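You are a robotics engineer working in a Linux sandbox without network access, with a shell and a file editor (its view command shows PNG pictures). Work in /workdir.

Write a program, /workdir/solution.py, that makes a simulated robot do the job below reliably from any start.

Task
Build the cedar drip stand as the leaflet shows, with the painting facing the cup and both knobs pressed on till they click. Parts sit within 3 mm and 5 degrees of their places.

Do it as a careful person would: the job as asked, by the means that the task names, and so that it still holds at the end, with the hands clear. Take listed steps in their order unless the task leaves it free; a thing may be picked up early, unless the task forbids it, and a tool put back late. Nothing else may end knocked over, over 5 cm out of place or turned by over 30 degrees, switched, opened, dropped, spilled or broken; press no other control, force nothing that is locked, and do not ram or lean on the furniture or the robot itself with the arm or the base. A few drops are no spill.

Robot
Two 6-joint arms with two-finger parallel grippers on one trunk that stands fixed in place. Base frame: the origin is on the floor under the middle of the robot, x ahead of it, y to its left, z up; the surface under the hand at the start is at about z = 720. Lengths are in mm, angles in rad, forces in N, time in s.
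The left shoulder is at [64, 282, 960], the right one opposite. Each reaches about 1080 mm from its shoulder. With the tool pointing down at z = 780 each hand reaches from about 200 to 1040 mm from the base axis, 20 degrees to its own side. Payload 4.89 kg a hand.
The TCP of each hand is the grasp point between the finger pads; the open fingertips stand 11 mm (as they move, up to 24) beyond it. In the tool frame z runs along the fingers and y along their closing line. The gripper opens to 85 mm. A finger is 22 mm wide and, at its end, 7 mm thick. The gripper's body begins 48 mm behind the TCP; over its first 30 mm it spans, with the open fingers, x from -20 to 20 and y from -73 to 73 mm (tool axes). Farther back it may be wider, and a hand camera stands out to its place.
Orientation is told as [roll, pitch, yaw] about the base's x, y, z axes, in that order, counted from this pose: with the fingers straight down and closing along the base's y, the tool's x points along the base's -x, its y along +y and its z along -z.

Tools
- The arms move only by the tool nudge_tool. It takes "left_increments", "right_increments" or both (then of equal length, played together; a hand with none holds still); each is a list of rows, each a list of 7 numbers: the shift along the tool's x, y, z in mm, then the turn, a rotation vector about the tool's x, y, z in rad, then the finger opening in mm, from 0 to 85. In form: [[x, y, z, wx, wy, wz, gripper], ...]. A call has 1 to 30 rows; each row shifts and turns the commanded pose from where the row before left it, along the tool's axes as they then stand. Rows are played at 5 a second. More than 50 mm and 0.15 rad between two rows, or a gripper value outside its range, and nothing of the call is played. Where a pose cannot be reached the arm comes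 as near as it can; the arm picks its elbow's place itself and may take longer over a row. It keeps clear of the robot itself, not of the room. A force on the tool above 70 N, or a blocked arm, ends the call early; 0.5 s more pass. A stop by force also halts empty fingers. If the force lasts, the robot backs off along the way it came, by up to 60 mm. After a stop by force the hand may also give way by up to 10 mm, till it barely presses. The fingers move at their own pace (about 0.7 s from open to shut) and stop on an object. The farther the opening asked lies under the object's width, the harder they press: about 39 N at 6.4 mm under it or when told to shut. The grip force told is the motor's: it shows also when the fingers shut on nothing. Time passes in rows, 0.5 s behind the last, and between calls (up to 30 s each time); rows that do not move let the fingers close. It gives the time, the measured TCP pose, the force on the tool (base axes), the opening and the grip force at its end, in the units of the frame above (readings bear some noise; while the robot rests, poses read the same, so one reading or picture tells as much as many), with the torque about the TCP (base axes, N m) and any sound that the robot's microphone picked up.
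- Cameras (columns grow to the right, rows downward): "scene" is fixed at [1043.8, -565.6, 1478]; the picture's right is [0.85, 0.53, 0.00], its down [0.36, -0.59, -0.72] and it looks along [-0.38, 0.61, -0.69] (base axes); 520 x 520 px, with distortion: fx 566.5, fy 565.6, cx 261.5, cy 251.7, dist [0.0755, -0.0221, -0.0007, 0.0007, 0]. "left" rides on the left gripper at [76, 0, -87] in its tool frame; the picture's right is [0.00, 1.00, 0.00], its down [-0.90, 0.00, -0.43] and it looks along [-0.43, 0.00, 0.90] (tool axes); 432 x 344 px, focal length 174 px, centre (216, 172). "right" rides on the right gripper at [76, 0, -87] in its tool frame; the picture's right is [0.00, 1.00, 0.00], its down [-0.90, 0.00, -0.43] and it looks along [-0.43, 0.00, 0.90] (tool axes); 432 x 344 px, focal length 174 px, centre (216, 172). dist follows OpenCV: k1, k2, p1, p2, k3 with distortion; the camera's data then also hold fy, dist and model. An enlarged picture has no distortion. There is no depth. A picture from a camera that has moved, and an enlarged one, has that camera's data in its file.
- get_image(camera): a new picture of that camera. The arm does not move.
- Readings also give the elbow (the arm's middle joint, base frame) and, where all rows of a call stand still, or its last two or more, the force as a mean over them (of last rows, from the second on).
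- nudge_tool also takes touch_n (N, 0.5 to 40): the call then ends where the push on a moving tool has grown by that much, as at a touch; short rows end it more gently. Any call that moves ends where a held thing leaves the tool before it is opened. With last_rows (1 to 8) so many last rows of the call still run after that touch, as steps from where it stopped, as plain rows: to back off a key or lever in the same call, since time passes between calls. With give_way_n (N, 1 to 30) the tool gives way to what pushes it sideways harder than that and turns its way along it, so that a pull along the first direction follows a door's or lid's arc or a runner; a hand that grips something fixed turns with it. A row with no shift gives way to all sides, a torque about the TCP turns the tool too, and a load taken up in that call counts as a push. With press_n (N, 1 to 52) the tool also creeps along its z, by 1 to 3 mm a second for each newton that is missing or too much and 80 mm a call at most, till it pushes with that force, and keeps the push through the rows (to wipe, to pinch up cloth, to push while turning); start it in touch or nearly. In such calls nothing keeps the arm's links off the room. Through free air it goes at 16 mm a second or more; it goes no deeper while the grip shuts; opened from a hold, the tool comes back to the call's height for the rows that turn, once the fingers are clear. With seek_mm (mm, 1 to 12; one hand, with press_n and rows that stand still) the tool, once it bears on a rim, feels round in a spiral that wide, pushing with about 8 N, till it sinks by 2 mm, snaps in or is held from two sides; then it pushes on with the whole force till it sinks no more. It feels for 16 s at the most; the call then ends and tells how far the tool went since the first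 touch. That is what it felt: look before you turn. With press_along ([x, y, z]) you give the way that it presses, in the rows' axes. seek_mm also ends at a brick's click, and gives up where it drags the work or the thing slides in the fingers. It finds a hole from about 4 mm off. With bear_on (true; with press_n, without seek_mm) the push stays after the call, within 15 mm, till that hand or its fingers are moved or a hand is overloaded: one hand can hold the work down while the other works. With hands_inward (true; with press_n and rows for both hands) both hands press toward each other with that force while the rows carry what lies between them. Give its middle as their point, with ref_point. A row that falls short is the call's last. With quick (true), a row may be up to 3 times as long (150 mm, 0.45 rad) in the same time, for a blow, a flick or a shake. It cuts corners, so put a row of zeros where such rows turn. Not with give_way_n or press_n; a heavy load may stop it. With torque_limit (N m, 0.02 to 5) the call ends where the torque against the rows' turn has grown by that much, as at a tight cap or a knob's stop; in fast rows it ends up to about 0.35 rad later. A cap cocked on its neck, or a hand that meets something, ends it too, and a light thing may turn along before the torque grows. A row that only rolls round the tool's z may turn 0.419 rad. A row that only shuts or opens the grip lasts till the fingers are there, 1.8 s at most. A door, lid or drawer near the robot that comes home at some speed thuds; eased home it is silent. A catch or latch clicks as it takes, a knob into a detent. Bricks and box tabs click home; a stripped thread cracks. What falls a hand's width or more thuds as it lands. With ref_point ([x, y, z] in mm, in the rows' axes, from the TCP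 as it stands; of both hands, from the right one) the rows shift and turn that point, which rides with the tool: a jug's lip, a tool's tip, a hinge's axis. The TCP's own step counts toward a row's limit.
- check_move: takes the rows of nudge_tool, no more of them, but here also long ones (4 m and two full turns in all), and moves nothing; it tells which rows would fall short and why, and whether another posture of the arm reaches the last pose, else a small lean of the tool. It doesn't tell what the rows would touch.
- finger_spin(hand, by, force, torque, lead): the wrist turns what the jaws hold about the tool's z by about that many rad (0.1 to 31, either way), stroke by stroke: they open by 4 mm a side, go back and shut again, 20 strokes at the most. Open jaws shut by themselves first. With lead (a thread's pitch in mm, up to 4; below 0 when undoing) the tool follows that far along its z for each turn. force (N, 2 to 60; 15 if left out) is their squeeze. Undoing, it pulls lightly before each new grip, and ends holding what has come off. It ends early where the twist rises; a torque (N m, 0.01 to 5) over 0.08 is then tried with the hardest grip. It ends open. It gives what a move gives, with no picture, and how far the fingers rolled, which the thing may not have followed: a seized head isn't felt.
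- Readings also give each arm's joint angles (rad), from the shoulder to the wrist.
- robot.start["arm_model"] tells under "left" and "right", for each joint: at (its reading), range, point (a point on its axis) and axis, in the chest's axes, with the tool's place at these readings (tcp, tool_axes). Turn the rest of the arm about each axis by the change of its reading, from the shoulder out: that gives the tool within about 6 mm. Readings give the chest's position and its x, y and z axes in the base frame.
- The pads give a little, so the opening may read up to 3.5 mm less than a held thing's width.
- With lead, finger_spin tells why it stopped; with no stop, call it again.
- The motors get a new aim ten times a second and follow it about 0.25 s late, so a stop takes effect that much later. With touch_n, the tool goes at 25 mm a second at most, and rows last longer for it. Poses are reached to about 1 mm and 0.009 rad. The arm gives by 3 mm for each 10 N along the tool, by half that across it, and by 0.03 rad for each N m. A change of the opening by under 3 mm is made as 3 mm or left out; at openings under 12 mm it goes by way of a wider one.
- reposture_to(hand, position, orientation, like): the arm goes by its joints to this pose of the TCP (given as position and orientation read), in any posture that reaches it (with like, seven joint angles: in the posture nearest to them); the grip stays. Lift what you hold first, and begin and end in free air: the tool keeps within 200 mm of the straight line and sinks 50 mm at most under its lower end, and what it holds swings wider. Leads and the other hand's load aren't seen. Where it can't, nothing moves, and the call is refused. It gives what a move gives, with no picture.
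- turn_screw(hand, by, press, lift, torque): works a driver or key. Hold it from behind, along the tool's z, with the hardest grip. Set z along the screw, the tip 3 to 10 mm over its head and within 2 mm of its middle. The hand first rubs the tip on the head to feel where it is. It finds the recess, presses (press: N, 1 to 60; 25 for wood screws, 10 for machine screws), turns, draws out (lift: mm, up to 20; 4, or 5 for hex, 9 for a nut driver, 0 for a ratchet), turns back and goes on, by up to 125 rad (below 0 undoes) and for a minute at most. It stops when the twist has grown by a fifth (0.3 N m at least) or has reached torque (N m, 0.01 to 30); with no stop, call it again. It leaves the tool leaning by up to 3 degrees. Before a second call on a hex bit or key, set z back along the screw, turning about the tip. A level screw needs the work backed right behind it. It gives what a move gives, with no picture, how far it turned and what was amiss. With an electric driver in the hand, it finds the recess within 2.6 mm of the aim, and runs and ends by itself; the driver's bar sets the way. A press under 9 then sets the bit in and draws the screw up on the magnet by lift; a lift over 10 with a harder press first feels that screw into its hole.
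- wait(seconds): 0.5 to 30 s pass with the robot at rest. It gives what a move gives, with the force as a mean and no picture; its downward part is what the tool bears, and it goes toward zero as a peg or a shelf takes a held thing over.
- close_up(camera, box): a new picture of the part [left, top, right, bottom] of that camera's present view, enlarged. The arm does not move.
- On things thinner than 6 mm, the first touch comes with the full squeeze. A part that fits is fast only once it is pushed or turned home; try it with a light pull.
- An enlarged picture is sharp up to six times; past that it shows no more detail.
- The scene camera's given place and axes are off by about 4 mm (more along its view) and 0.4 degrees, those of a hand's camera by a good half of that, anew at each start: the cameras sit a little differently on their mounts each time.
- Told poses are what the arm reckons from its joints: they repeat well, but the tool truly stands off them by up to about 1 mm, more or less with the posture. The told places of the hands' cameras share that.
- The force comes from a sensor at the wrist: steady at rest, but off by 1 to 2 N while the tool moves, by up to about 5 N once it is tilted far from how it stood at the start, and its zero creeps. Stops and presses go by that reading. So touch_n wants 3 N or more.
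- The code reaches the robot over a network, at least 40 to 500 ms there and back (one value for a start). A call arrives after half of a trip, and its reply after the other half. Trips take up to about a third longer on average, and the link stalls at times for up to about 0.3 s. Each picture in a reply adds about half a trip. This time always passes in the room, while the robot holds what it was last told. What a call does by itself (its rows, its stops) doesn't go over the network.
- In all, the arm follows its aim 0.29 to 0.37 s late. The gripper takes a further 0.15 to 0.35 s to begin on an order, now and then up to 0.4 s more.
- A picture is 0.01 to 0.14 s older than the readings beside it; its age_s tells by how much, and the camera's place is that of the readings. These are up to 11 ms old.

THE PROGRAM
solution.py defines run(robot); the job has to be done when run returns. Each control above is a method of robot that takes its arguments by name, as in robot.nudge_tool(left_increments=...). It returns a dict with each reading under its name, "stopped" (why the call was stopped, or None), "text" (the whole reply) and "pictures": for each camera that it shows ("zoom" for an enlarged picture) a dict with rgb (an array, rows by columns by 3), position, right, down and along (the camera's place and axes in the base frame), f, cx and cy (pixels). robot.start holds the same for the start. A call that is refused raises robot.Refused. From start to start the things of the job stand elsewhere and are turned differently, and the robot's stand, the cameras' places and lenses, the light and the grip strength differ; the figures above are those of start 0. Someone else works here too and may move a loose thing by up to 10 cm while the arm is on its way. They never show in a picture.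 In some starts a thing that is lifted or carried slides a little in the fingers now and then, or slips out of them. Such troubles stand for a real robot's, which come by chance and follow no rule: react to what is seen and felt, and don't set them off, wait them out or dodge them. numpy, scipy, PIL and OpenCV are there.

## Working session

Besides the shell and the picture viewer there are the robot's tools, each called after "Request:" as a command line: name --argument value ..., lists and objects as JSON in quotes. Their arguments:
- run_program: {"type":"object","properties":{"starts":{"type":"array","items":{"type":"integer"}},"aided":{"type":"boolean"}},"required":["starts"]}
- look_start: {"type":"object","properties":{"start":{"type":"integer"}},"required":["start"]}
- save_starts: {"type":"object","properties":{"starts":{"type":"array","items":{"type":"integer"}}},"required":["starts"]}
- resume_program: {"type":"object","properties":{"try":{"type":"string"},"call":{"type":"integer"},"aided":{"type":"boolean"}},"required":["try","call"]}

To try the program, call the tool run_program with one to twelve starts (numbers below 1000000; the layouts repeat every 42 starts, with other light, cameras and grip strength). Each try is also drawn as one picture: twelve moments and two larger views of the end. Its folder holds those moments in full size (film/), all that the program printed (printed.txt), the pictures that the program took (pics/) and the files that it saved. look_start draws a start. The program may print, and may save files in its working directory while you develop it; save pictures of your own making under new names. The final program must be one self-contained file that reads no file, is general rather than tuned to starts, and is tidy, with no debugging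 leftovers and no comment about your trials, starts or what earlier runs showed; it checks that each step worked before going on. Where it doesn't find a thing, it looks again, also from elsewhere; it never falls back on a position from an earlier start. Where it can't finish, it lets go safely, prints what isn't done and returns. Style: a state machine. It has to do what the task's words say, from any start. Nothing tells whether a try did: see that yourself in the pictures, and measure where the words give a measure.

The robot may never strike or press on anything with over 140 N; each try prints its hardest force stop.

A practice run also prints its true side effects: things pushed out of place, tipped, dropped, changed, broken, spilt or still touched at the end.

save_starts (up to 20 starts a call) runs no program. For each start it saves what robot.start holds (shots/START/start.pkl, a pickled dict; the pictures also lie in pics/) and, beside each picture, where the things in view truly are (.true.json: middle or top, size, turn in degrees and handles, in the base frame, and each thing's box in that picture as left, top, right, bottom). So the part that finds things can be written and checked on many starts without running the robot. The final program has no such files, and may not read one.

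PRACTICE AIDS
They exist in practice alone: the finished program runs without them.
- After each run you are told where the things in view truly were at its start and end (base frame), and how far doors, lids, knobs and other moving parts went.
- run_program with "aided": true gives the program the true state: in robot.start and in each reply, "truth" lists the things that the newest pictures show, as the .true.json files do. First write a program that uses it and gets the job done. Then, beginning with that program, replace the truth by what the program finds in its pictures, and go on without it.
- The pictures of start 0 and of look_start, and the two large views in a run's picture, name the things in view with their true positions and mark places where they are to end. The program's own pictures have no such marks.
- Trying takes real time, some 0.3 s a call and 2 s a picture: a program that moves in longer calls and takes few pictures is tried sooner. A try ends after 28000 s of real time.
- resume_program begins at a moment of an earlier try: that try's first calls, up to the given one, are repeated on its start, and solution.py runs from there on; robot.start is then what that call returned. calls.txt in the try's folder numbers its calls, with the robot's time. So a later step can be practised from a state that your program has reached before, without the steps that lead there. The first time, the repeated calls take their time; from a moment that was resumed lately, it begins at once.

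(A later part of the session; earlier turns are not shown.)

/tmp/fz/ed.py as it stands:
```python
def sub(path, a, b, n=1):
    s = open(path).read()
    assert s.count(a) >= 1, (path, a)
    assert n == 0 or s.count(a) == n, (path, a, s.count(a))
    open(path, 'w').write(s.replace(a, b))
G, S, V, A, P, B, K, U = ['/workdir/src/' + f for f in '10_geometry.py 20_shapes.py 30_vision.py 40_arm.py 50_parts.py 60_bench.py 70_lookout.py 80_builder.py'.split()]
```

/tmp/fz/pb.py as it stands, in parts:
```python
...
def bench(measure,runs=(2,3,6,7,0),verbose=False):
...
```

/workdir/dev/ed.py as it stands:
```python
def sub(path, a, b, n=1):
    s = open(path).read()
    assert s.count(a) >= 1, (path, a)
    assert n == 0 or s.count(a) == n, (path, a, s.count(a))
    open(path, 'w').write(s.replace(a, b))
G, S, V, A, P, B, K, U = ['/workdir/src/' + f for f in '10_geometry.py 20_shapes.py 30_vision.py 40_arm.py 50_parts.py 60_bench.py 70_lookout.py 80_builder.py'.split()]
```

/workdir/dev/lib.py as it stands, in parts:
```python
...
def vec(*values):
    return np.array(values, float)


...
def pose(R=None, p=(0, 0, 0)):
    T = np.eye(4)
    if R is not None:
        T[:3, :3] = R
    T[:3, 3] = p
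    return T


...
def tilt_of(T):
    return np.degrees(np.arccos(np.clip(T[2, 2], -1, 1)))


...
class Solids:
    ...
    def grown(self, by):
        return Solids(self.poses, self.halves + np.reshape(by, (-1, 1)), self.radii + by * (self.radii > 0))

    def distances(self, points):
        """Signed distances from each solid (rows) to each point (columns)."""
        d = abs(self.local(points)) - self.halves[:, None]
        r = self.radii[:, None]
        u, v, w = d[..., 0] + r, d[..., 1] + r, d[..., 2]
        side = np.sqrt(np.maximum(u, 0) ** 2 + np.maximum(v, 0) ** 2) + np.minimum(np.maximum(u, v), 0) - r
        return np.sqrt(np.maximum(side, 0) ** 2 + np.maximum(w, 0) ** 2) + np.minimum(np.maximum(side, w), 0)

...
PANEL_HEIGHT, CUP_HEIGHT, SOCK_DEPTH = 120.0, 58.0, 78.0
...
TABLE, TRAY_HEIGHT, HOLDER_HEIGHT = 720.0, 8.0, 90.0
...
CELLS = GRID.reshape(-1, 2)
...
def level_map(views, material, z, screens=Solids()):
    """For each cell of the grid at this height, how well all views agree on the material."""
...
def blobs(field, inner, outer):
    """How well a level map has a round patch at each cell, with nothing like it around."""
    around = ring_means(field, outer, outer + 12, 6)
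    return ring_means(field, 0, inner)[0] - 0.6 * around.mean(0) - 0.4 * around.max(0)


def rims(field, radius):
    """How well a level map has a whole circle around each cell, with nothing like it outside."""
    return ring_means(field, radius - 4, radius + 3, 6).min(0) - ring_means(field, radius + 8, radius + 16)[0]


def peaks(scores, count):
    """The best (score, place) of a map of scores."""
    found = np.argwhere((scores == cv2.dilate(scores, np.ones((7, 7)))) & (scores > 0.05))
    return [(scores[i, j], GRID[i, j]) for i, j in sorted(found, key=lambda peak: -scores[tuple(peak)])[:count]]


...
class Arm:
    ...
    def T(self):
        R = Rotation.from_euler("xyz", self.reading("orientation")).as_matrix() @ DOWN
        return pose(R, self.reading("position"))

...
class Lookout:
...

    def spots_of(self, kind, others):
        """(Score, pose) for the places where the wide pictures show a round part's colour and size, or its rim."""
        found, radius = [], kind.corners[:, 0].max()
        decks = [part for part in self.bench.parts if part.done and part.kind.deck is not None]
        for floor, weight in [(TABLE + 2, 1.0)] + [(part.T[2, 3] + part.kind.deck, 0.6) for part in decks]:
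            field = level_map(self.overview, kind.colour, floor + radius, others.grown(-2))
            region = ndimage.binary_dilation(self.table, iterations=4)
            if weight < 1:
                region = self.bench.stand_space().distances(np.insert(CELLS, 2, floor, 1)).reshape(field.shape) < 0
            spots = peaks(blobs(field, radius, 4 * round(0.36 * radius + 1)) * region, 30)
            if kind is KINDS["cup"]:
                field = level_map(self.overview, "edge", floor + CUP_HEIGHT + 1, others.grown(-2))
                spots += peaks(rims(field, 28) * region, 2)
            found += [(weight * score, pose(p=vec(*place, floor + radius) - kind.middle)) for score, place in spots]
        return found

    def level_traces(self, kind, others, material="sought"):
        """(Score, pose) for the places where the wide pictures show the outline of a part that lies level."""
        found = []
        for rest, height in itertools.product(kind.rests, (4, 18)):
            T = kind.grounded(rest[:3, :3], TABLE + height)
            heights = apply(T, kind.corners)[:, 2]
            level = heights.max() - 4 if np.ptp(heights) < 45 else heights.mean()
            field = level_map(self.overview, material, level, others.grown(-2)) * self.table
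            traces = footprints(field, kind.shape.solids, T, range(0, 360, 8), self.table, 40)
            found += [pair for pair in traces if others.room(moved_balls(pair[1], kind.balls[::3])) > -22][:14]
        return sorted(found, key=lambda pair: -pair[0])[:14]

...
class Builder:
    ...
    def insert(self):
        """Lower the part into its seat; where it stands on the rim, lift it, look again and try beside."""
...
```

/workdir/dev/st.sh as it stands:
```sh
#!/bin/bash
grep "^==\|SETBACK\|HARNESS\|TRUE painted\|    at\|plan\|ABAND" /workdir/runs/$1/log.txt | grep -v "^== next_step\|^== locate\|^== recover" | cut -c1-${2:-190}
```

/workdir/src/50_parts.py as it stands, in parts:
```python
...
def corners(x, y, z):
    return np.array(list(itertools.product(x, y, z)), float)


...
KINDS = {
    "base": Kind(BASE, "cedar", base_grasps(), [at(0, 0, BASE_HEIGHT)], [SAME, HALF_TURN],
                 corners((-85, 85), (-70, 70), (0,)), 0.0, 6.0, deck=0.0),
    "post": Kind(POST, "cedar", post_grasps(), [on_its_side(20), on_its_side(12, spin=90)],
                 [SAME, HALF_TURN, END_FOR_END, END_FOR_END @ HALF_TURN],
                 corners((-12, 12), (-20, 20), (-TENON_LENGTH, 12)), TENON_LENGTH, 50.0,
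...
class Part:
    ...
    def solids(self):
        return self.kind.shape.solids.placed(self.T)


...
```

```bash
cd /workdir/dev; ./st.sh 041_start104 150 | grep -v "^== \(grasp\|lift\|align\|insert\|release\|check\|set_down\)" | head -60; sed -n '/== carry \[cup\]/,$p' ../runs/041_start104/log.txt | grep "fit#.*cup\|SETB\|nudge.*STOP\|left the tool" | sed 's/  */ /g' | cut -c1-110 | sed -n 1,40p; ls ../runs/041_start104 | grep "survey\|snap" | tr '\n' ' '
```

```text
== start [] call 0 cpu 1
    at [777.1 -66.7 740.1] yaw 124.4 z [-0.  0.  1.]
== choose_way [base] call 41 cpu 83
    plan left cost 0.00 final True mating False grasp [  0. -24.  20.] z [ 0.  0. -1.] x [-1.  0.  0.] goal [782.9 -67.1 740. ] yaw -146.0 z [0. 0. 1.
== carry [base] call 50 cpu 84
!! SETBACK the left arm was stopped on its way: stopped in row 30 (left hand): the held thing left the tool; the commanded pose is now the measured on
    at [792.7 -56.8 740.3] yaw -43.9 z [-0. -0.  1.]
== choose_way [base] call 72 cpu 115
    plan left cost 0.00 final True mating False grasp [  0. -24.  20.] z [ 0.  0. -1.] x [-1.  0.  0.] goal [782.9 -67.1 740. ] yaw -146.0 z [0. 0. 1.
!! SETBACK the fingers do not shut on it as they should
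    at [795.7 -53.9 740.7] yaw -43.9 z [-0. -0.  1.]
== choose_way [base] call 102 cpu 134
    plan left cost 0.00 final True mating False grasp [  0. -24.  20.] z [ 0.  0. -1.] x [-1.  0.  0.] goal [782.9 -67.1 740. ] yaw -146.0 z [0. 0. 1.
== carry [base] call 111 cpu 134
    at [ 879.8 -329.9  756.7] yaw 89.8 z [-1.  0. -0.]
== choose_way [first post] call 125 cpu 145
    plan right cost 1.58 final True mating True grasp [ -0. -12. 113.] z [ 0.    0.94 -0.34] x [0.   0.34 0.94] goal [ 742.8 -116.7  740. ] yaw 34.0 z
== carry [first post] call 132 cpu 146
!! SETBACK the right arm was stopped on its way: stopped in row 4 (right hand): the held thing left the tool; the commanded pose is now the measured o
    at [ 878.7 -349.7  747.3] yaw 102.6 z [-1.   -0.02 -0.  ]
== choose_way [first post] call 154 cpu 176
    plan right cost 4.17 final True mating True grasp [ -9.  -9. 189.] z [ 0.54  0.54 -0.64] x [0.45 0.45 0.77] goal [ 742.8 -116.7  740. ] yaw 34.0 z
    at [ 880.4 -391.6  756.6] yaw 92.2 z [-1.   -0.04  0.  ]
== choose_way [first post] call 157 cpu 178
    plan right cost 4.14 final True mating True grasp [ -9.  -9. 189.] z [ 0.54  0.54 -0.64] x [0.45 0.45 0.77] goal [ 742.8 -116.7  740. ] yaw 34.0 z
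== carry [first post] call 165 cpu 179
    at [ 878.5 -350.2  748.8] yaw 71.9 z [-1.   -0.02  0.  ]
== choose_way [second post] call 191 cpu 190
    plan right cost 0.64 final False mating False grasp [ 18.   0. 116.] z [-0.72  0.   -0.69] x [-0.69  0.    0.72] goal [960.8 -55.5 856.8] yaw -120
== carry [second post] call 198 cpu 195
== hold_out [second post] call 199 cpu 195
    plan left cost 4.00 final True mating True grasp [ -3. -12. 189.] z [ 0.2   0.74 -0.64] x [0.17 0.62 0.77] goal [845.9 -48.  740. ] yaw -146.1 z [
== carry [second post] call 213 cpu 205
    at [ 725.2 -239.7  728. ] yaw 179.9 z [ 0. -0.  1.]
== choose_way [panel] call 240 cpu 222
    plan right cost 0.00 final True mating True grasp [  0.   0. 120.] z [ 0.  0. -1.] x [ 1. -0.  0.] goal [794.1 -81.8 740. ] yaw -146.0 z [0. 0. 1.
== carry [panel] call 247 cpu 223
    at [814.4 357.5 720.1] yaw 0.0 z [ 0. -0.  1.]
== choose_way [cup] call 287 cpu 240
    plan left cost 0.27 final True mating True grasp [-2. -0. 58.] z [ 0.25  0.07 -0.97] x [-0.93 -0.25 -0.26] goal [768.8 -46.4 740. ] yaw -71.2 z [0
== carry [cup] call 294 cpu 241
!! SETBACK the left arm was stopped on its way: stopped in row 7 (left hand): the held thing left the tool; the commanded pose is now the measured one
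    at [826.1 303.4 726.8] yaw 0.0 z [0.   0.29 0.96]
== choose_way [cup] call 317 cpu 255
    plan left cost 0.13 final True mating True grasp [-1. -1. 58.] z [ 0.13  0.22 -0.97] x [0.48 0.84 0.26] goal [768.8 -46.4 740. ] yaw -116.2 z [0. 
== carry [cup] call 324 cpu 256
!! SETBACK the left arm was stopped on its way: stopped in row 20 (left hand): the held thing left the tool; the commanded pose is now the measured on
!! SETBACK it is not found
!! SETBACK it is not found
!! SETBACK it is not found
!! SETBACK it is not found
!! SETBACK it is not found
!! SETBACK it is not found
!! SETBACK it is not found
== give_up [cup] call 581 cpu 633
 295 t=901.6 nudge l n=14 p=[822.8 186.4 832.8] F=[-1. 0.9 0.3] o=47.5 stopped in row 7 (left hand): the held 
!! SETBACK the left arm was stopped on its way: stopped in row 7 (left hand): the held thing left the tool; th
 fit#109 cup views 2 share 0.93 n 484 moved [2.19 7.78 4.53] [-16.85 0.09 0.01] 4.0s
 fit#110 cup views 1 share 0.99 n 167 moved [0.55 0.15 0.52] [-0.16 0.04 -0. ] 0.0s
 fit#111 cup views 1 share 0.93 n 204 moved [ 0.33 0.47 -0.42] [ 0.46 0.3 -0. ] 0.0s
 fit#112 cup views 1 share 0.93 n 204 moved [ 0.33 0.47 -0.43] [ 0.48 0.31 -0. ] 0.2s
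 325 t=988.8 nudge l n=30 p=[816.5 166.1 871.4] F=[-0.3 0.7 -0.2] o=47.1 stopped in row 20 (left hand): the he
!! SETBACK the left arm was stopped on its way: stopped in row 20 (left hand): the held thing left the tool; t
 fit#116 cup views 2 share 0.74 n 74 moved [2.68 1.86 4.53] [112.01 75.5 31.21] 3.6s
 fit#117 cup views 2 share 0.75 n 73 moved [6.24 0.29 1.63] [103.41 82.16 26.98] 4.7s
 fit#118 cup views 2 share 0.74 n 75 moved [3.28 1.62 3.93] [-66.72 125.37 -51.64] 4.5s
 fit#119 cup views 2 share 0.74 n 74 moved [2.21 2.03 4.92] [121.09 63.08 37.79] 4.7s
 fit#120 cup views 2 share 0.74 n 73 moved [6.25 0.29 1.63] [115.15 68.48 34.76] 4.3s
 fit#121 cup views 2 share 0.43 n 273 moved [12.4 10.14 5.18] [ -4.85 63.64 134.76] 3.7s
 fit#122 cup views 2 share 0.50 n 262 moved [12.75 11.56 4.73] [ -2.32 69.7 135.72] 4.8s
 fit#123 cup views 2 share 0.49 n 261 moved [12.73 11.52 4.7 ] [-12.88 63.97 119.25] 4.9s
 fit#124 cup views 2 share 0.50 n 262 moved [12.73 11.51 4.68] [-31. 49.17 81.75] 5.0s
 fit#125 cup views 2 share 0.49 n 263 moved [12.75 11.53 4.7 ] [ 3.43 72.53 143.65] 4.9s
 fit#126 cup views 2 share 0.25 n 149 moved [-13.23 0.03 2.82] [ -8.87 -159.24 -77.25] 4.2s
 fit#127 cup views 2 share 0.73 n 87 moved [ 13.67 -26.19 -6.18] [63.83 3.26 -3.08] 3.4s
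 fit#128 cup views 2 share 0.86 n 80 moved [ 13.82 -29.72 -11.59] [ 62.46 13.11 -21.13] 4.1s
!! SETBACK it is not found
 fit#132 cup views 2 share 0.59 n 88 moved [-7.52 4.22 -3.6 ] [ 51.52 138.45 60.34] 2.6s
 fit#133 cup views 2 share 0.48 n 101 moved [-12.55 6.54 -5.7 ] [73.38 83.47 72.76] 3.6s
 fit#134 cup views 2 share 0.60 n 87 moved [-4.91 6.03 -6.42] [ 40.96 139.79 57.32] 3.4s
 fit#135 cup views 2 share 0.60 n 87 moved [-6.89 4.71 -4.27] [ 50.07 138.64 59.81] 3.4s
 fit#136 cup views 2 share 0.59 n 90 moved [-9.16 3.04 -1.82] [ 54.07 138.03 61.15] 3.6s
 fit#137 cup views 2 share 0.52 n 132 moved [1.25 9.13 1.45] [127.87 75.15 9.24] 2.8s
 fit#138 cup views 2 share 0.55 n 132 moved [0.64 9.92 2.54] [130.33 73.42 9.84] 3.8s
 fit#139 cup views 2 share 0.56 n 130 moved [ 2.23 8.31 -0.9 ] [134.7 65.15 12.77] 4.1s
 fit#140 cup views 2 share 0.49 n 136 moved [-1.85 11.91 8.08] [112.15 94.2 1.37] 4.0s
 fit#141 cup views 2 share 0.48 n 162 moved [4.47 6.07 7.47] [ 6.34 131.87 -49.57] 3.6s
 fit#142 cup views 2 share 0.61 n 71 moved [ 3.12 -12.43 8.05] [ 15.85 148.88 85.4 ] 2.6s
 fit#143 cup views 2 share 0.58 n 93 moved [ 4.95 -6.99 5.94] [ -8.19 -146.52 -101.55] 3.1s
 fit#144 cup views 2 share 0.68 n 85 moved [ 8.5 -5.05 1.06] [ 131.06 -111.62 49.37] 3.3s
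 fit#145 cup views 2 share 0.72 n 84 moved [ 9.14 -5.96 -0.17] [ 127.65 -115.92 50.3 ] 3.6s
 fit#146 cup views 2 share 0.72 n 85 moved [ 9.18 -5.66 -0.24] [ 130.88 -110.39 49.95] 3.4s
 fit#147 cup views 2 share 0.59 n 145 moved [ 4.84 -0.69 -15.56] [ 87.89 -132.74 -59.8 ] 3.0s
 fit#148 cup views 2 share 0.48 n 304 moved [ -0.6 4.98 -23.43] [-41.8 20.95 55.79] 3.5s
 fit#149 cup views 2 share 0.58 n 144 moved [ 4.64 -0.26 -16.62] [-141.81 -20.59 32.95] 3.6s
snap122.pkl snap150.pkl snap186.pkl snap235.pkl snap281.pkl snap312.pkl snap342.pkl snap37.pkl snap378.pkl snap415.pkl snap451.pkl snap488.pkl snap523.pkl snap560.pkl snap68.pkl snap98.pkl survey1.pkl survey10.pkl survey11.pkl survey12.pkl survey2.pkl survey3.pkl survey4.pkl survey5.pkl survey6.pkl survey7.pkl survey8.pkl survey9.pkl 
```

View /workdir/runs/041_start104/film.png

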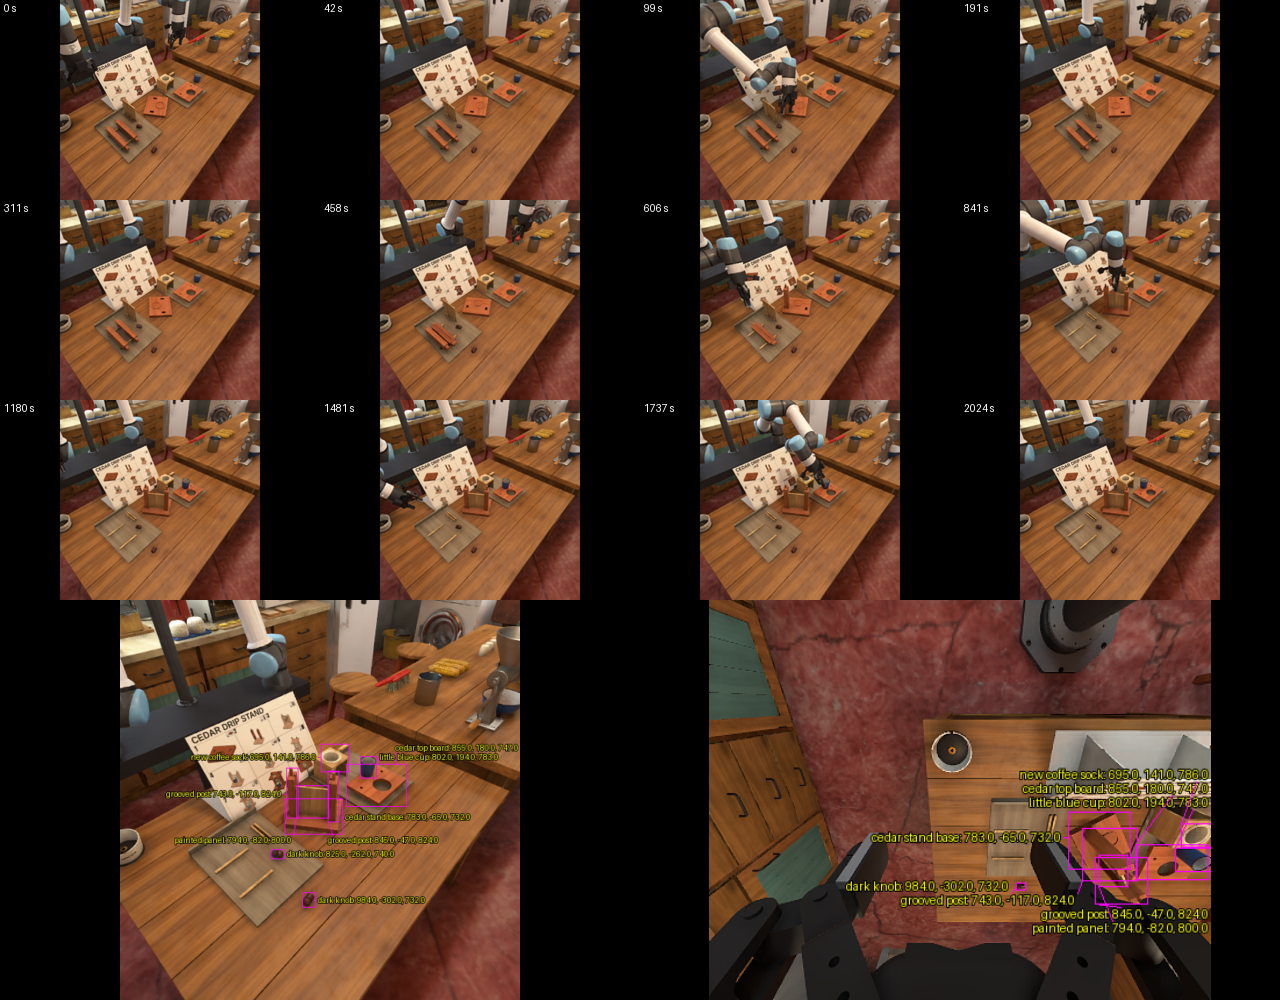

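```bash
cd /workdir/dev; sed -n '/"top": Kind/,/^def leaflet_steps/p' ../src/50_parts.py; cat > /tmp/e1.py <<'EOF'
from ed import *
s=open(K).read()
a=s.index('    def spots_of('); b=s.index('    def level_traces(')
s=s[:a]+'''    def floors(self):
        """(Height, region, likelihood) for the table and for each level part that a small one may have fallen on."""
        yield TABLE + 2, ndimage.binary_dilation(self.table, iterations=4), 1.0
        for part in self.bench.parts:
            if part.kind.deck is not None and part.T is not None and tilt_of(part.T) < 20:
                height = part.T[2, 3] + part.kind.deck
                away = part.solids().distances(np.insert(CELLS, 2, height, 1)).min(0).reshape(self.table.shape)
                yield height, away < 20, 0.7

    def spots_of(self, kind, others):
        """(Score, pose) for the places where the wide pictures show a round part's colour and size, or its rim."""
        found, radius = [], kind.corners[:, 0].max()
        for floor, region, weight in self.floors():
            field = level_map(self.overview, kind.colour, floor + radius, others.grown(-2))
            spots = peaks(blobs(field, radius, 4 * round(0.36 * radius + 1)) * region, 30)
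            if kind is KINDS["cup"]:
                field = level_map(self.overview, "edge", floor + CUP_HEIGHT + 1, others.grown(-2))
                spots += peaks(rims(field, 28) * region, 2)
            found += [(weight * score, pose(p=vec(*place, floor + radius) - kind.middle)) for score, place in spots]
        return found

'''+s[b:]
open(K,'w').write(s)
EOF
PYTHONPATH=.:$PYTHONPATH python /tmp/e1.py
```

```text
    "top": Kind(TOP, "cedar", top_grasps(), [SAME], [SAME],
                corners((-75, 75), (0, 40), (0, TOP_THICKNESS)), PIN_LENGTH, 35.0, stores=[(1, at(70, 0, 12, 90))],
                deck=TOP_THICKNESS, gap_left=20.0),
    "knob": Kind(KNOB, "dark", knob_grasps(), [SAME, on_its_side(11.2, 86.0), on_its_side(24.7, 130.0)], [SAME],
                 corners((-14, 14), (-14, 14), (0, KNOB_HEIGHT)), PIN_LENGTH - TOP_THICKNESS, 35.0, ALL_ROUND),
    "sock": Kind(SOCK, "pale", sock_grasps(),
                 [resting((side * 0.87, 0.36, 0.35), 35.4) for side in (1, -1)] + [resting((0, -0.06, -1), 8.3)],
                 [at(0, 0, 0, yaw) for yaw in range(0, 360, 20)],
                 corners((-38, 38), (-88, 38), (0, 10)), SOCK_DEPTH, SOCK_DEPTH + 22,
                 stores=[(1, at(-90, -65, HOLDER_HEIGHT, 180))], twist=0.15),
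}


class Part:
    """One part: its seat in the base's frame, where it is, and whether it is built in."""

    def __init__(self, name, kind, seat):
        self.name, self.kind, self.seat = name, KINDS[kind], seat
        self.T, self.done, self.grasped, self.excused = None, False, 0, 0

    def solids(self):
        return self.kind.shape.solids.placed(self.T)


def leaflet_steps():
```

```bash
cd /workdir; cat src/70_lookout.py; diff -r bak/src_041 src | head -80
```

```text
# ---------------------------------------------------------------- looking

WAYS = np.array([about(EZ, azimuth) @ about(EY, -height) @ EX
                 for azimuth in range(0, 360, 20) for height in (18, 32, 46, 60, 74)])
ROUND_AXES = [EZ, -EZ] + [about(EZ, yaw) @ about(EY, tilt) @ EZ
                          for tilt, step in ((86, 24), (45, 45), (130, 45)) for yaw in range(0, 360, step)]


class Sight:
    """A piece of the scene, given by points around it, and the subjects to be seen in it."""

    def __init__(self, points, border, subjects):
        self.points, self.border, self.subjects = points, border, subjects
        self.centre = (points.min(0) + points.max(0)) / 2
        self.radius = np.linalg.norm(points - self.centre, axis=1).max() + border
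        self.distance = max(185.0, 2.2 * self.radius + 20)
        self.seen = [[s.visible(self.centre + self.distance * way, self.centre, self.radius) for s in subjects]
                     for way in WAYS]
        self.plenty = 0.75 * np.max([[len(points) for points in row] for row in self.seen], 0) + 1

    def worth(self, eye, counts, taken):
        """From 0 to 1, what a view from the eye adds to those already taken."""
        value = np.sqrt(np.minimum(np.array(counts) / self.plenty, 1).prod())
        for view in taken:
            value *= ramp(np.linalg.norm(np.cross(unit(eye - self.centre), unit(view.eye - self.centre))), 0.25, 0.85)
        return value

    def worth_of(self, view, taken):
        counts = [view.shows(s.visible(view.eye, self.centre, self.radius)).sum() for s in self.subjects]
        return self.worth(view.eye, counts, taken)


class Lookout:
    """Takes the hands' cameras about, and finds and measures things with them.

    `blanks` holds the (kind, place) at which a close look has found nothing.
    """

    def __init__(self, bench):
        self.bench, self.overview, self.table, self.blanks = bench, [], None, []
        self.fresh, self.shift, self.liking = False, np.zeros(3), np.ones(len(WAYS))

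    def vary(self):
        """Look from other places than before."""
        self.shift, self.liking = RANDOM.uniform(-1, 1, 3) * (50, 60, 0), RANDOM.uniform(0.55, 1, len(WAYS))

    def picture(self, arm, sight=None):
        view = arm.picture(sight.points, sight.border) if sight else arm.picture()
        view.screens = view.screens + self.bench.other(arm).solids()
        return view

    def survey(self, arms):
        """Wide pictures of the whole table from above."""
        bench, self.overview, self.fresh = self.bench, [], True
        for arm in arms:
            bench.park(arm)
            arm.set_fingers(FULL_OPEN)
        for arm in arms:
            side, views = np.sign(arm.kinematics.foot[1]), []
            for x, y, lean in ((570, 420, -6), (800, 330, -8), (740, 60, -5)):
                T = pose(about(EY, -lean) @ DOWN, vec(x, y * side, 1075) + self.shift)
                q = arm.kinematics.joints(T)
                if q is not None and arm.room(q, FULL_OPEN, bench.obstacles(arm)) > 10 and bench.travel(arm, [q]):
                    if not arm.calibrated:
                        arm.calibrate()
                    views.append(self.picture(arm))
            cast = colour_cast(views) if views else np.zeros(2)
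            arm.tint = arm.tint + cast
            for view in views:
                view.balance(cast)
            self.overview += views
            bench.park(arm)

    def find_fixtures(self):
        """Find the trays and the collecting cup; tells whether that worked."""
        bench, views = self.bench, self.overview
        field = np.maximum(level_map(views, "grey", TABLE + TRAY_HEIGHT), level_map(views, "cedar", TABLE + 30))
        pair = TRAY.solids.placed(at(0, 245, 0)) + TRAY.solids.placed(at(0, -245, 0))
        best = None
        for _, T in footprints(field, pair, at(0, 0, TABLE + TRAY_HEIGHT), range(-15, 16, 3), True, 4):
            fits = [fit(TRAY, T @ at(0, y, 0), views, (14, 14, 1), (0.2, 0.2, 3)) for y in (-245, 245)]
            if not best or sum(f.share for f in fits) > sum(f.share for f in best):
                best = fits
        if not best or not all(f.good for f in best):
            return False
        wood = level_map(views, "wood", TABLE)
        bench.furnish([at(*f.T[:2, 3], TABLE + TRAY_HEIGHT, yaw_of(f.T)) for f in best], wood)
        away = bench.fixtures.distances(np.insert(CELLS, 2, TABLE + 5, 1)).min(0).reshape(GRID.shape[:2])
        self.table = bench.table.distances(np.insert(CELLS, 2, TABLE - 20, 1)).reshape(GRID.shape[:2]) < -10
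        bench.bare_wood = ndimage.uniform_filter(wood * self.table, 25)
        field = level_map(views, "grey", TABLE + 48) * (away > 20)
        for _, T in footprints(field, BOWL.solids, at(0, 0, TABLE), [0], self.table, 4):
            found = fit(BOWL, T, views, (16, 16, 2), 0.5)
            if found.good:
                bench.fixtures += BOWL.solids.placed(found.T).grown(4)
        return True

    def floors(self):
        """(Height, region, likelihood) for the table and for each level part that a small one may have fallen on."""
        yield TABLE + 2, ndimage.binary_dilation(self.table, iterations=4), 1.0
        for part in self.bench.parts:
            if part.kind.deck is not None and part.T is not None and tilt_of(part.T) < 20:
                height = part.T[2, 3] + part.kind.deck
                away = part.solids().distances(np.insert(CELLS, 2, height, 1)).min(0).reshape(self.table.shape)
                yield height, away < 20, 0.7

    def spots_of(self, kind, others):
        """(Score, pose) for the places where the wide pictures show a round part's colour and size, or its rim."""
        found, radius = [], kind.corners[:, 0].max()
        for floor, region, weight in self.floors():
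            field = level_map(self.overview, kind.colour, floor + radius, others.grown(-2))
            spots = peaks(blobs(field, radius, 4 * round(0.36 * radius + 1)) * region, 30)
            if kind is KINDS["cup"]:
                field = level_map(self.overview, "edge", floor + CUP_HEIGHT + 1, others.grown(-2))
                spots += peaks(rims(field, 28) * region, 2)
            found += [(weight * score, pose(p=vec(*place, floor + radius) - kind.middle)) for score, place in spots]
        return found

    def level_traces(self, kind, others, material="sought"):
        """(Score, pose) for the places where the wide pictures show the outline of a part that lies level."""
        found = []
        for rest, height in itertools.product(kind.rests, (4, 18)):
            T = kind.grounded(rest[:3, :3], TABLE + height)
            heights = apply(T, kind.corners)[:, 2]
            level = heights.max() - 4 if np.ptp(heights) < 45 else heights.mean()
            field = level_map(self.overview, material, level, others.grown(-2)) * self.table
            traces = footprints(field, kind.shape.solids, T, range(0, 360, 8), self.table, 40)
            found += [pair for pair in traces if others.room(moved_balls(pair[1], kind.balls[::3])) > -22][:14]
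        return sorted(found, key=lambda pair: -pair[0])[:14]

    def leaning_traces(self, kind):
        """(Score, pose) for the ways in which a part could fill the space where something like it is seen."""
        hull = Hull(self.overview)
        found = [pair for middle in hull.lumps(3) for pair in hull.lodge(kind, middle)]
        return sorted(found, key=lambda pair: -pair[0])[:20]

    def find_stand(self):
        """Find the stand anew in the wide pictures, whole or by its base alone."""
        bench, stand = self.bench, self.bench.stand()
        found = bench.subject(bench.base).fit(self.overview, (4, 4, 1), (0.3, 0.3, 2), np.zeros(3))
        if found.share < 0.5:
            loose = bench.things([part for part in bench.parts if part.done])
            traces = self.level_traces(bench.base.kind, loose, "cedar")
            starts = [at(*T[:2, 3], stand.T[2, 3], yaw_of(T) + flip) for _, T in traces for flip in (0, 180)]
            found = max((Subject(shape, stand.T, loose).fit(self.overview, (10, 10, 1), (0.3, 0.3, 5), np.zeros(3),
                                                            [stand.T] + starts)
                         for shape in (stand.shape, BASE)), key=Fit.worth)
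        if not found.good:
            raise Setback("the stand is not found")
        if max(gap(found.T, stand.T)) > 4:
            bench.move_stand(at(*found.T[:2, 3], stand.T[2, 3], yaw_of(found.T)))

    def strike_off(self, views, shift):
        """Count as not built in, and return, the parts that these views ought to show and do not."""
        parts = [part for part in self.bench.parts[1:] if part.done and part.kind.colour == "cedar"]
        fits = [self.bench.subject(part).fit(views, shift, 0.5, part.kind.middle) for part in parts]
        gone = [part for part, found in zip(parts, fits) if found.count > 50 and found.share < 0.27]
        for part in gone:
            part.done = False
        return gone

    def place_parts(self, parts):
        """Note where the wide pictures suggest that these parts lie; a small one stays where they still show it."""
        for part in [p for p in parts if p.kind.round and p.T is not None]:
            kind, spots = part.kind, self.spots_of(part.kind, self.bench.things([part]))
            offsets = [apply(T, kind.middle) - apply(part.T, kind.middle) for score, T in spots if score > 0.12]
            if all(np.hypot(x, y) > 12 for x, y, _ in offsets):
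                part.T = None
        for part in sorted(parts, key=lambda p: p.kind.round):
            part.T = next(iter(self.guesses(part)), None)

    def guesses(self, part, thorough=False):
        """Poses in which the part may lie, by the wide pictures, the likeliest first."""
        bench, kind = self.bench, part.kind
        others = bench.things([part])
        taken = sum((p.solids() for p in bench.parts if p.T is not None and p is not part), bench.bounds)

        def rated(found):
            found = [pair for pair in found if taken.distances(apply(pair[1], kind.middle[None])).min() > -4]
            if kind.round:
                return found
            fits = [(score, fit(kind.shape, T, self.overview, 8.0, 7.0, others, kind.middle)) for score, T in found]
            return [(score / 4 + f.share * ramp(f.count, -400, 500), f.T)
                    for score, f in fits if f.share > 0.25 and bench.possible(part, f.T, 4.0)]

        def promise(pair):
            place = apply(pair[1], kind.middle)
            return pair[0] * 0.6 ** sum(k is kind and np.linalg.norm(p - place) < 22 for k, p in self.blanks)

        found = [(0.8, bench.trays[tray] @ T) for tray, T in kind.stores]
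        found += [] if part.T is None else [(1.0, part.T)]
        found = rated(found + ([(0.3, bench.seats(part)[0])] if part.grasped else []))
        if kind.round:
            found += rated(self.spots_of(kind, others))
        elif thorough or all(score < 0.7 for score, _ in found):
            for view in self.overview:
                view.seek(kind.colour, others + bench.table)
            found += rated(self.level_traces(kind, others))
            if thorough or all(score < 0.7 for score, _ in found):
                found += rated(self.leaning_traces(kind))
        poses = []
        for _, T in sorted(found, key=promise, reverse=True):
            if all(np.linalg.norm(apply(T, kind.middle) - apply(P, kind.middle)) > 22 for P in poses):
                poses.append(T)
        return poses[:4]

    def viewpoints(self, arm, sight, taken, elevation, keep_off):
        """Joints from which the arm's camera adds to the views taken, the best first."""
        other, obstacles = self.bench.other(arm).solids(), self.bench.obstacles(arm) + keep_off
        liking = self.liking * np.exp(-((np.degrees(np.arcsin(WAYS[:, 2])) - elevation) / 55) ** 2)

        def worth(i, scale, seen):
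            eye = sight.centre + scale * sight.distance * WAYS[i]
            seen = seen or [s.visible(eye, sight.centre, sight.radius) for s in sight.subjects]
            return liking[i] * sight.worth(eye, [(~other.hide(eye, points)).sum() for points in seen], taken) + 1e-6

        costs = -np.log([worth(i, 1.0, seen) for i, seen in enumerate(sight.seen)])
        found = [(3.0, None)]
        for i, scale in itertools.product(np.argsort(costs), (1.0, 1.3, 1.7)):
            least, options = found[:3][-1][0] - 0.6 * np.log(scale) - costs[i], []
            for roll, above in itertools.product(range(0, 360, 30), (16, 28)) if least > 0 else ():
                R = frame(-WAYS[i], -EZ) @ about(EZ, roll) @ about(EX, -above)
                q = arm.kinematics.joints(pose(R, sight.centre + scale * sight.distance * WAYS[i]) @ inv(arm.mount), 12)
                if q is not None:
                    options.append((0.1 * abs(q - arm.joints).max() + above / 300, q))
            for cost, q in sorted(options, key=lambda option: option[0]):
                if cost < least and arm.room(q, arm.opening, obstacles) > 18:
                    found.append((cost + 0.6 * np.log(scale) - np.log(worth(i, scale, None)), q))
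                    found.sort(key=lambda option: option[0])
                    break
        return [q for cost, q in found[:3] if cost < 3.0]

    def two_views(self, sight, movers, elevation, keep_off=Solids(), anew=False):
        """Pictures of the sight from two sides, from where the cameras are if that will do."""
        views = []
        for arm in [] if anew else self.bench.arms:
            if np.linalg.norm(arm.T[:3, 3] - sight.centre) < 1.8 * sight.distance and arm.sees(sight.centre):
                view = self.picture(arm, sight)
                if sight.worth_of(view, views) > 0.45:
                    views.append(view)
        for arm in movers:
            while len(views) < 2:
                ends = self.viewpoints(arm, sight, views, elevation, keep_off)
                if not self.bench.travel(arm, ends, keep_off=keep_off):
                    break
                views.append(self.picture(arm, sight))
        if not views:
            raise Setback("no camera finds a place to look from")
        return views

    def examine(self, part, guess):
        """Look at a part closely from two sides; tells whether it is there, and notes its pose."""
        bench, kind = self.bench, part.kind
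        part.T, middle = guess, apply(guess, kind.middle)
        arms = sorted(bench.arms, key=lambda arm: np.linalg.norm(middle - arm.kinematics.foot))
        arms = [arm for arm in arms if arm is not bench.giver]
        for arm in arms[1:]:
            bench.park(arm)
        subject = bench.subject(part)
        views = self.two_views(Sight(apply(guess, kind.corners), 16.0, [subject]), arms, 52.0)
        if kind.round:
            turns = [guess[:3, :3]] + [frame(axis, vec(0.1, 0.2, 1)) for axis in ROUND_AXES]
            centres = middle, thickest(views, kind.colour, middle)
            starts = [pose(R, centre - R @ kind.middle) for R in turns for centre in centres]
            found = subject.fit(views, kind.middle[2] / 5 + 2, (14, 14, 0.1), kind.middle, starts)
            found = subject.cast_about(views, found, 120.0, kind.middle)
        else:
            found = subject.fit(views, 9.0, 7.0, kind.middle, [guess, guess])
            if found.share < 0.72:
                starts = [found.T @ turned_about(corner, about(axis, angle)) for corner in kind.corners[[0, 3, 5, 6]]
                          for axis in (EX, EY, EZ) for angle in (-28, -14, 14, 28)]
                found = found.unless(subject.fit(views, 9.0, 7.0, kind.middle, starts))
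            starts = [T @ twin for T in (found.T, guess) for twin in kind.twins]
            found = found.unless(subject.fit(views, 9.0, 7.0, kind.middle, starts))
        there = found.good and found.worth() > 45 * kind.round and bench.possible(part, found.T, 1.0)
        part.T = kind.levelled(found.T) if there else None
        if not there:
            self.blanks.append((kind, middle))
        return there

    def anchor(self, views, centre, shift, without=None):
        """Set each view right by the stand that it shows; returns those for which that worked."""
        bench, stand = self.bench, self.bench.stand(without)
        pivot = apply(inv(stand.T), centre)
        fits = [stand.fit([view], (shift, shift, 0.5), (0.25, 0.25, shift / 3), pivot) for view in views]
        kept = [(view, found) for view, found in zip(views, fits) if found.good]
        if kept:
            surest = max((found for _, found in kept), key=Fit.worth).T
            T = at(0, 0, stand.T[2, 3], yaw_of(surest))
            bench.move_stand(shifted(T, (apply(surest, pivot) - apply(T, pivot)) * (1, 1, 0)))
        for view, found in kept:
            view.T = bench.base.T @ inv(found.T) @ view.T
        return [view for view, _ in kept]
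diff -r bak/src_041/70_lookout.py src/70_lookout.py
99a100,108
>     def floors(self):
>         """(Height, region, likelihood) for the table and for each level part that a small one may have fallen on."""
>         yield TABLE + 2, ndimage.binary_dilation(self.table, iterations=4), 1.0
>         for part in self.bench.parts:
>             if part.kind.deck is not None and part.T is not None and tilt_of(part.T) < 20:
>                 height = part.T[2, 3] + part.kind.deck
>                 away = part.solids().distances(np.insert(CELLS, 2, height, 1)).min(0).reshape(self.table.shape)
>                 yield height, away < 20, 0.7
> 
103,104c112
<         decks = [part for part in self.bench.parts if part.done and part.kind.deck is not None]
<         for floor, weight in [(TABLE + 2, 1.0)] + [(part.T[2, 3] + part.kind.deck, 0.6) for part in decks]:
---
>         for floor, region, weight in self.floors():
106,108d113
<             region = ndimage.binary_dilation(self.table, iterations=4)
<             if weight < 1:
<                 region = self.bench.stand_space().distances(np.insert(CELLS, 2, floor, 1)).reshape(field.shape) < 0
```

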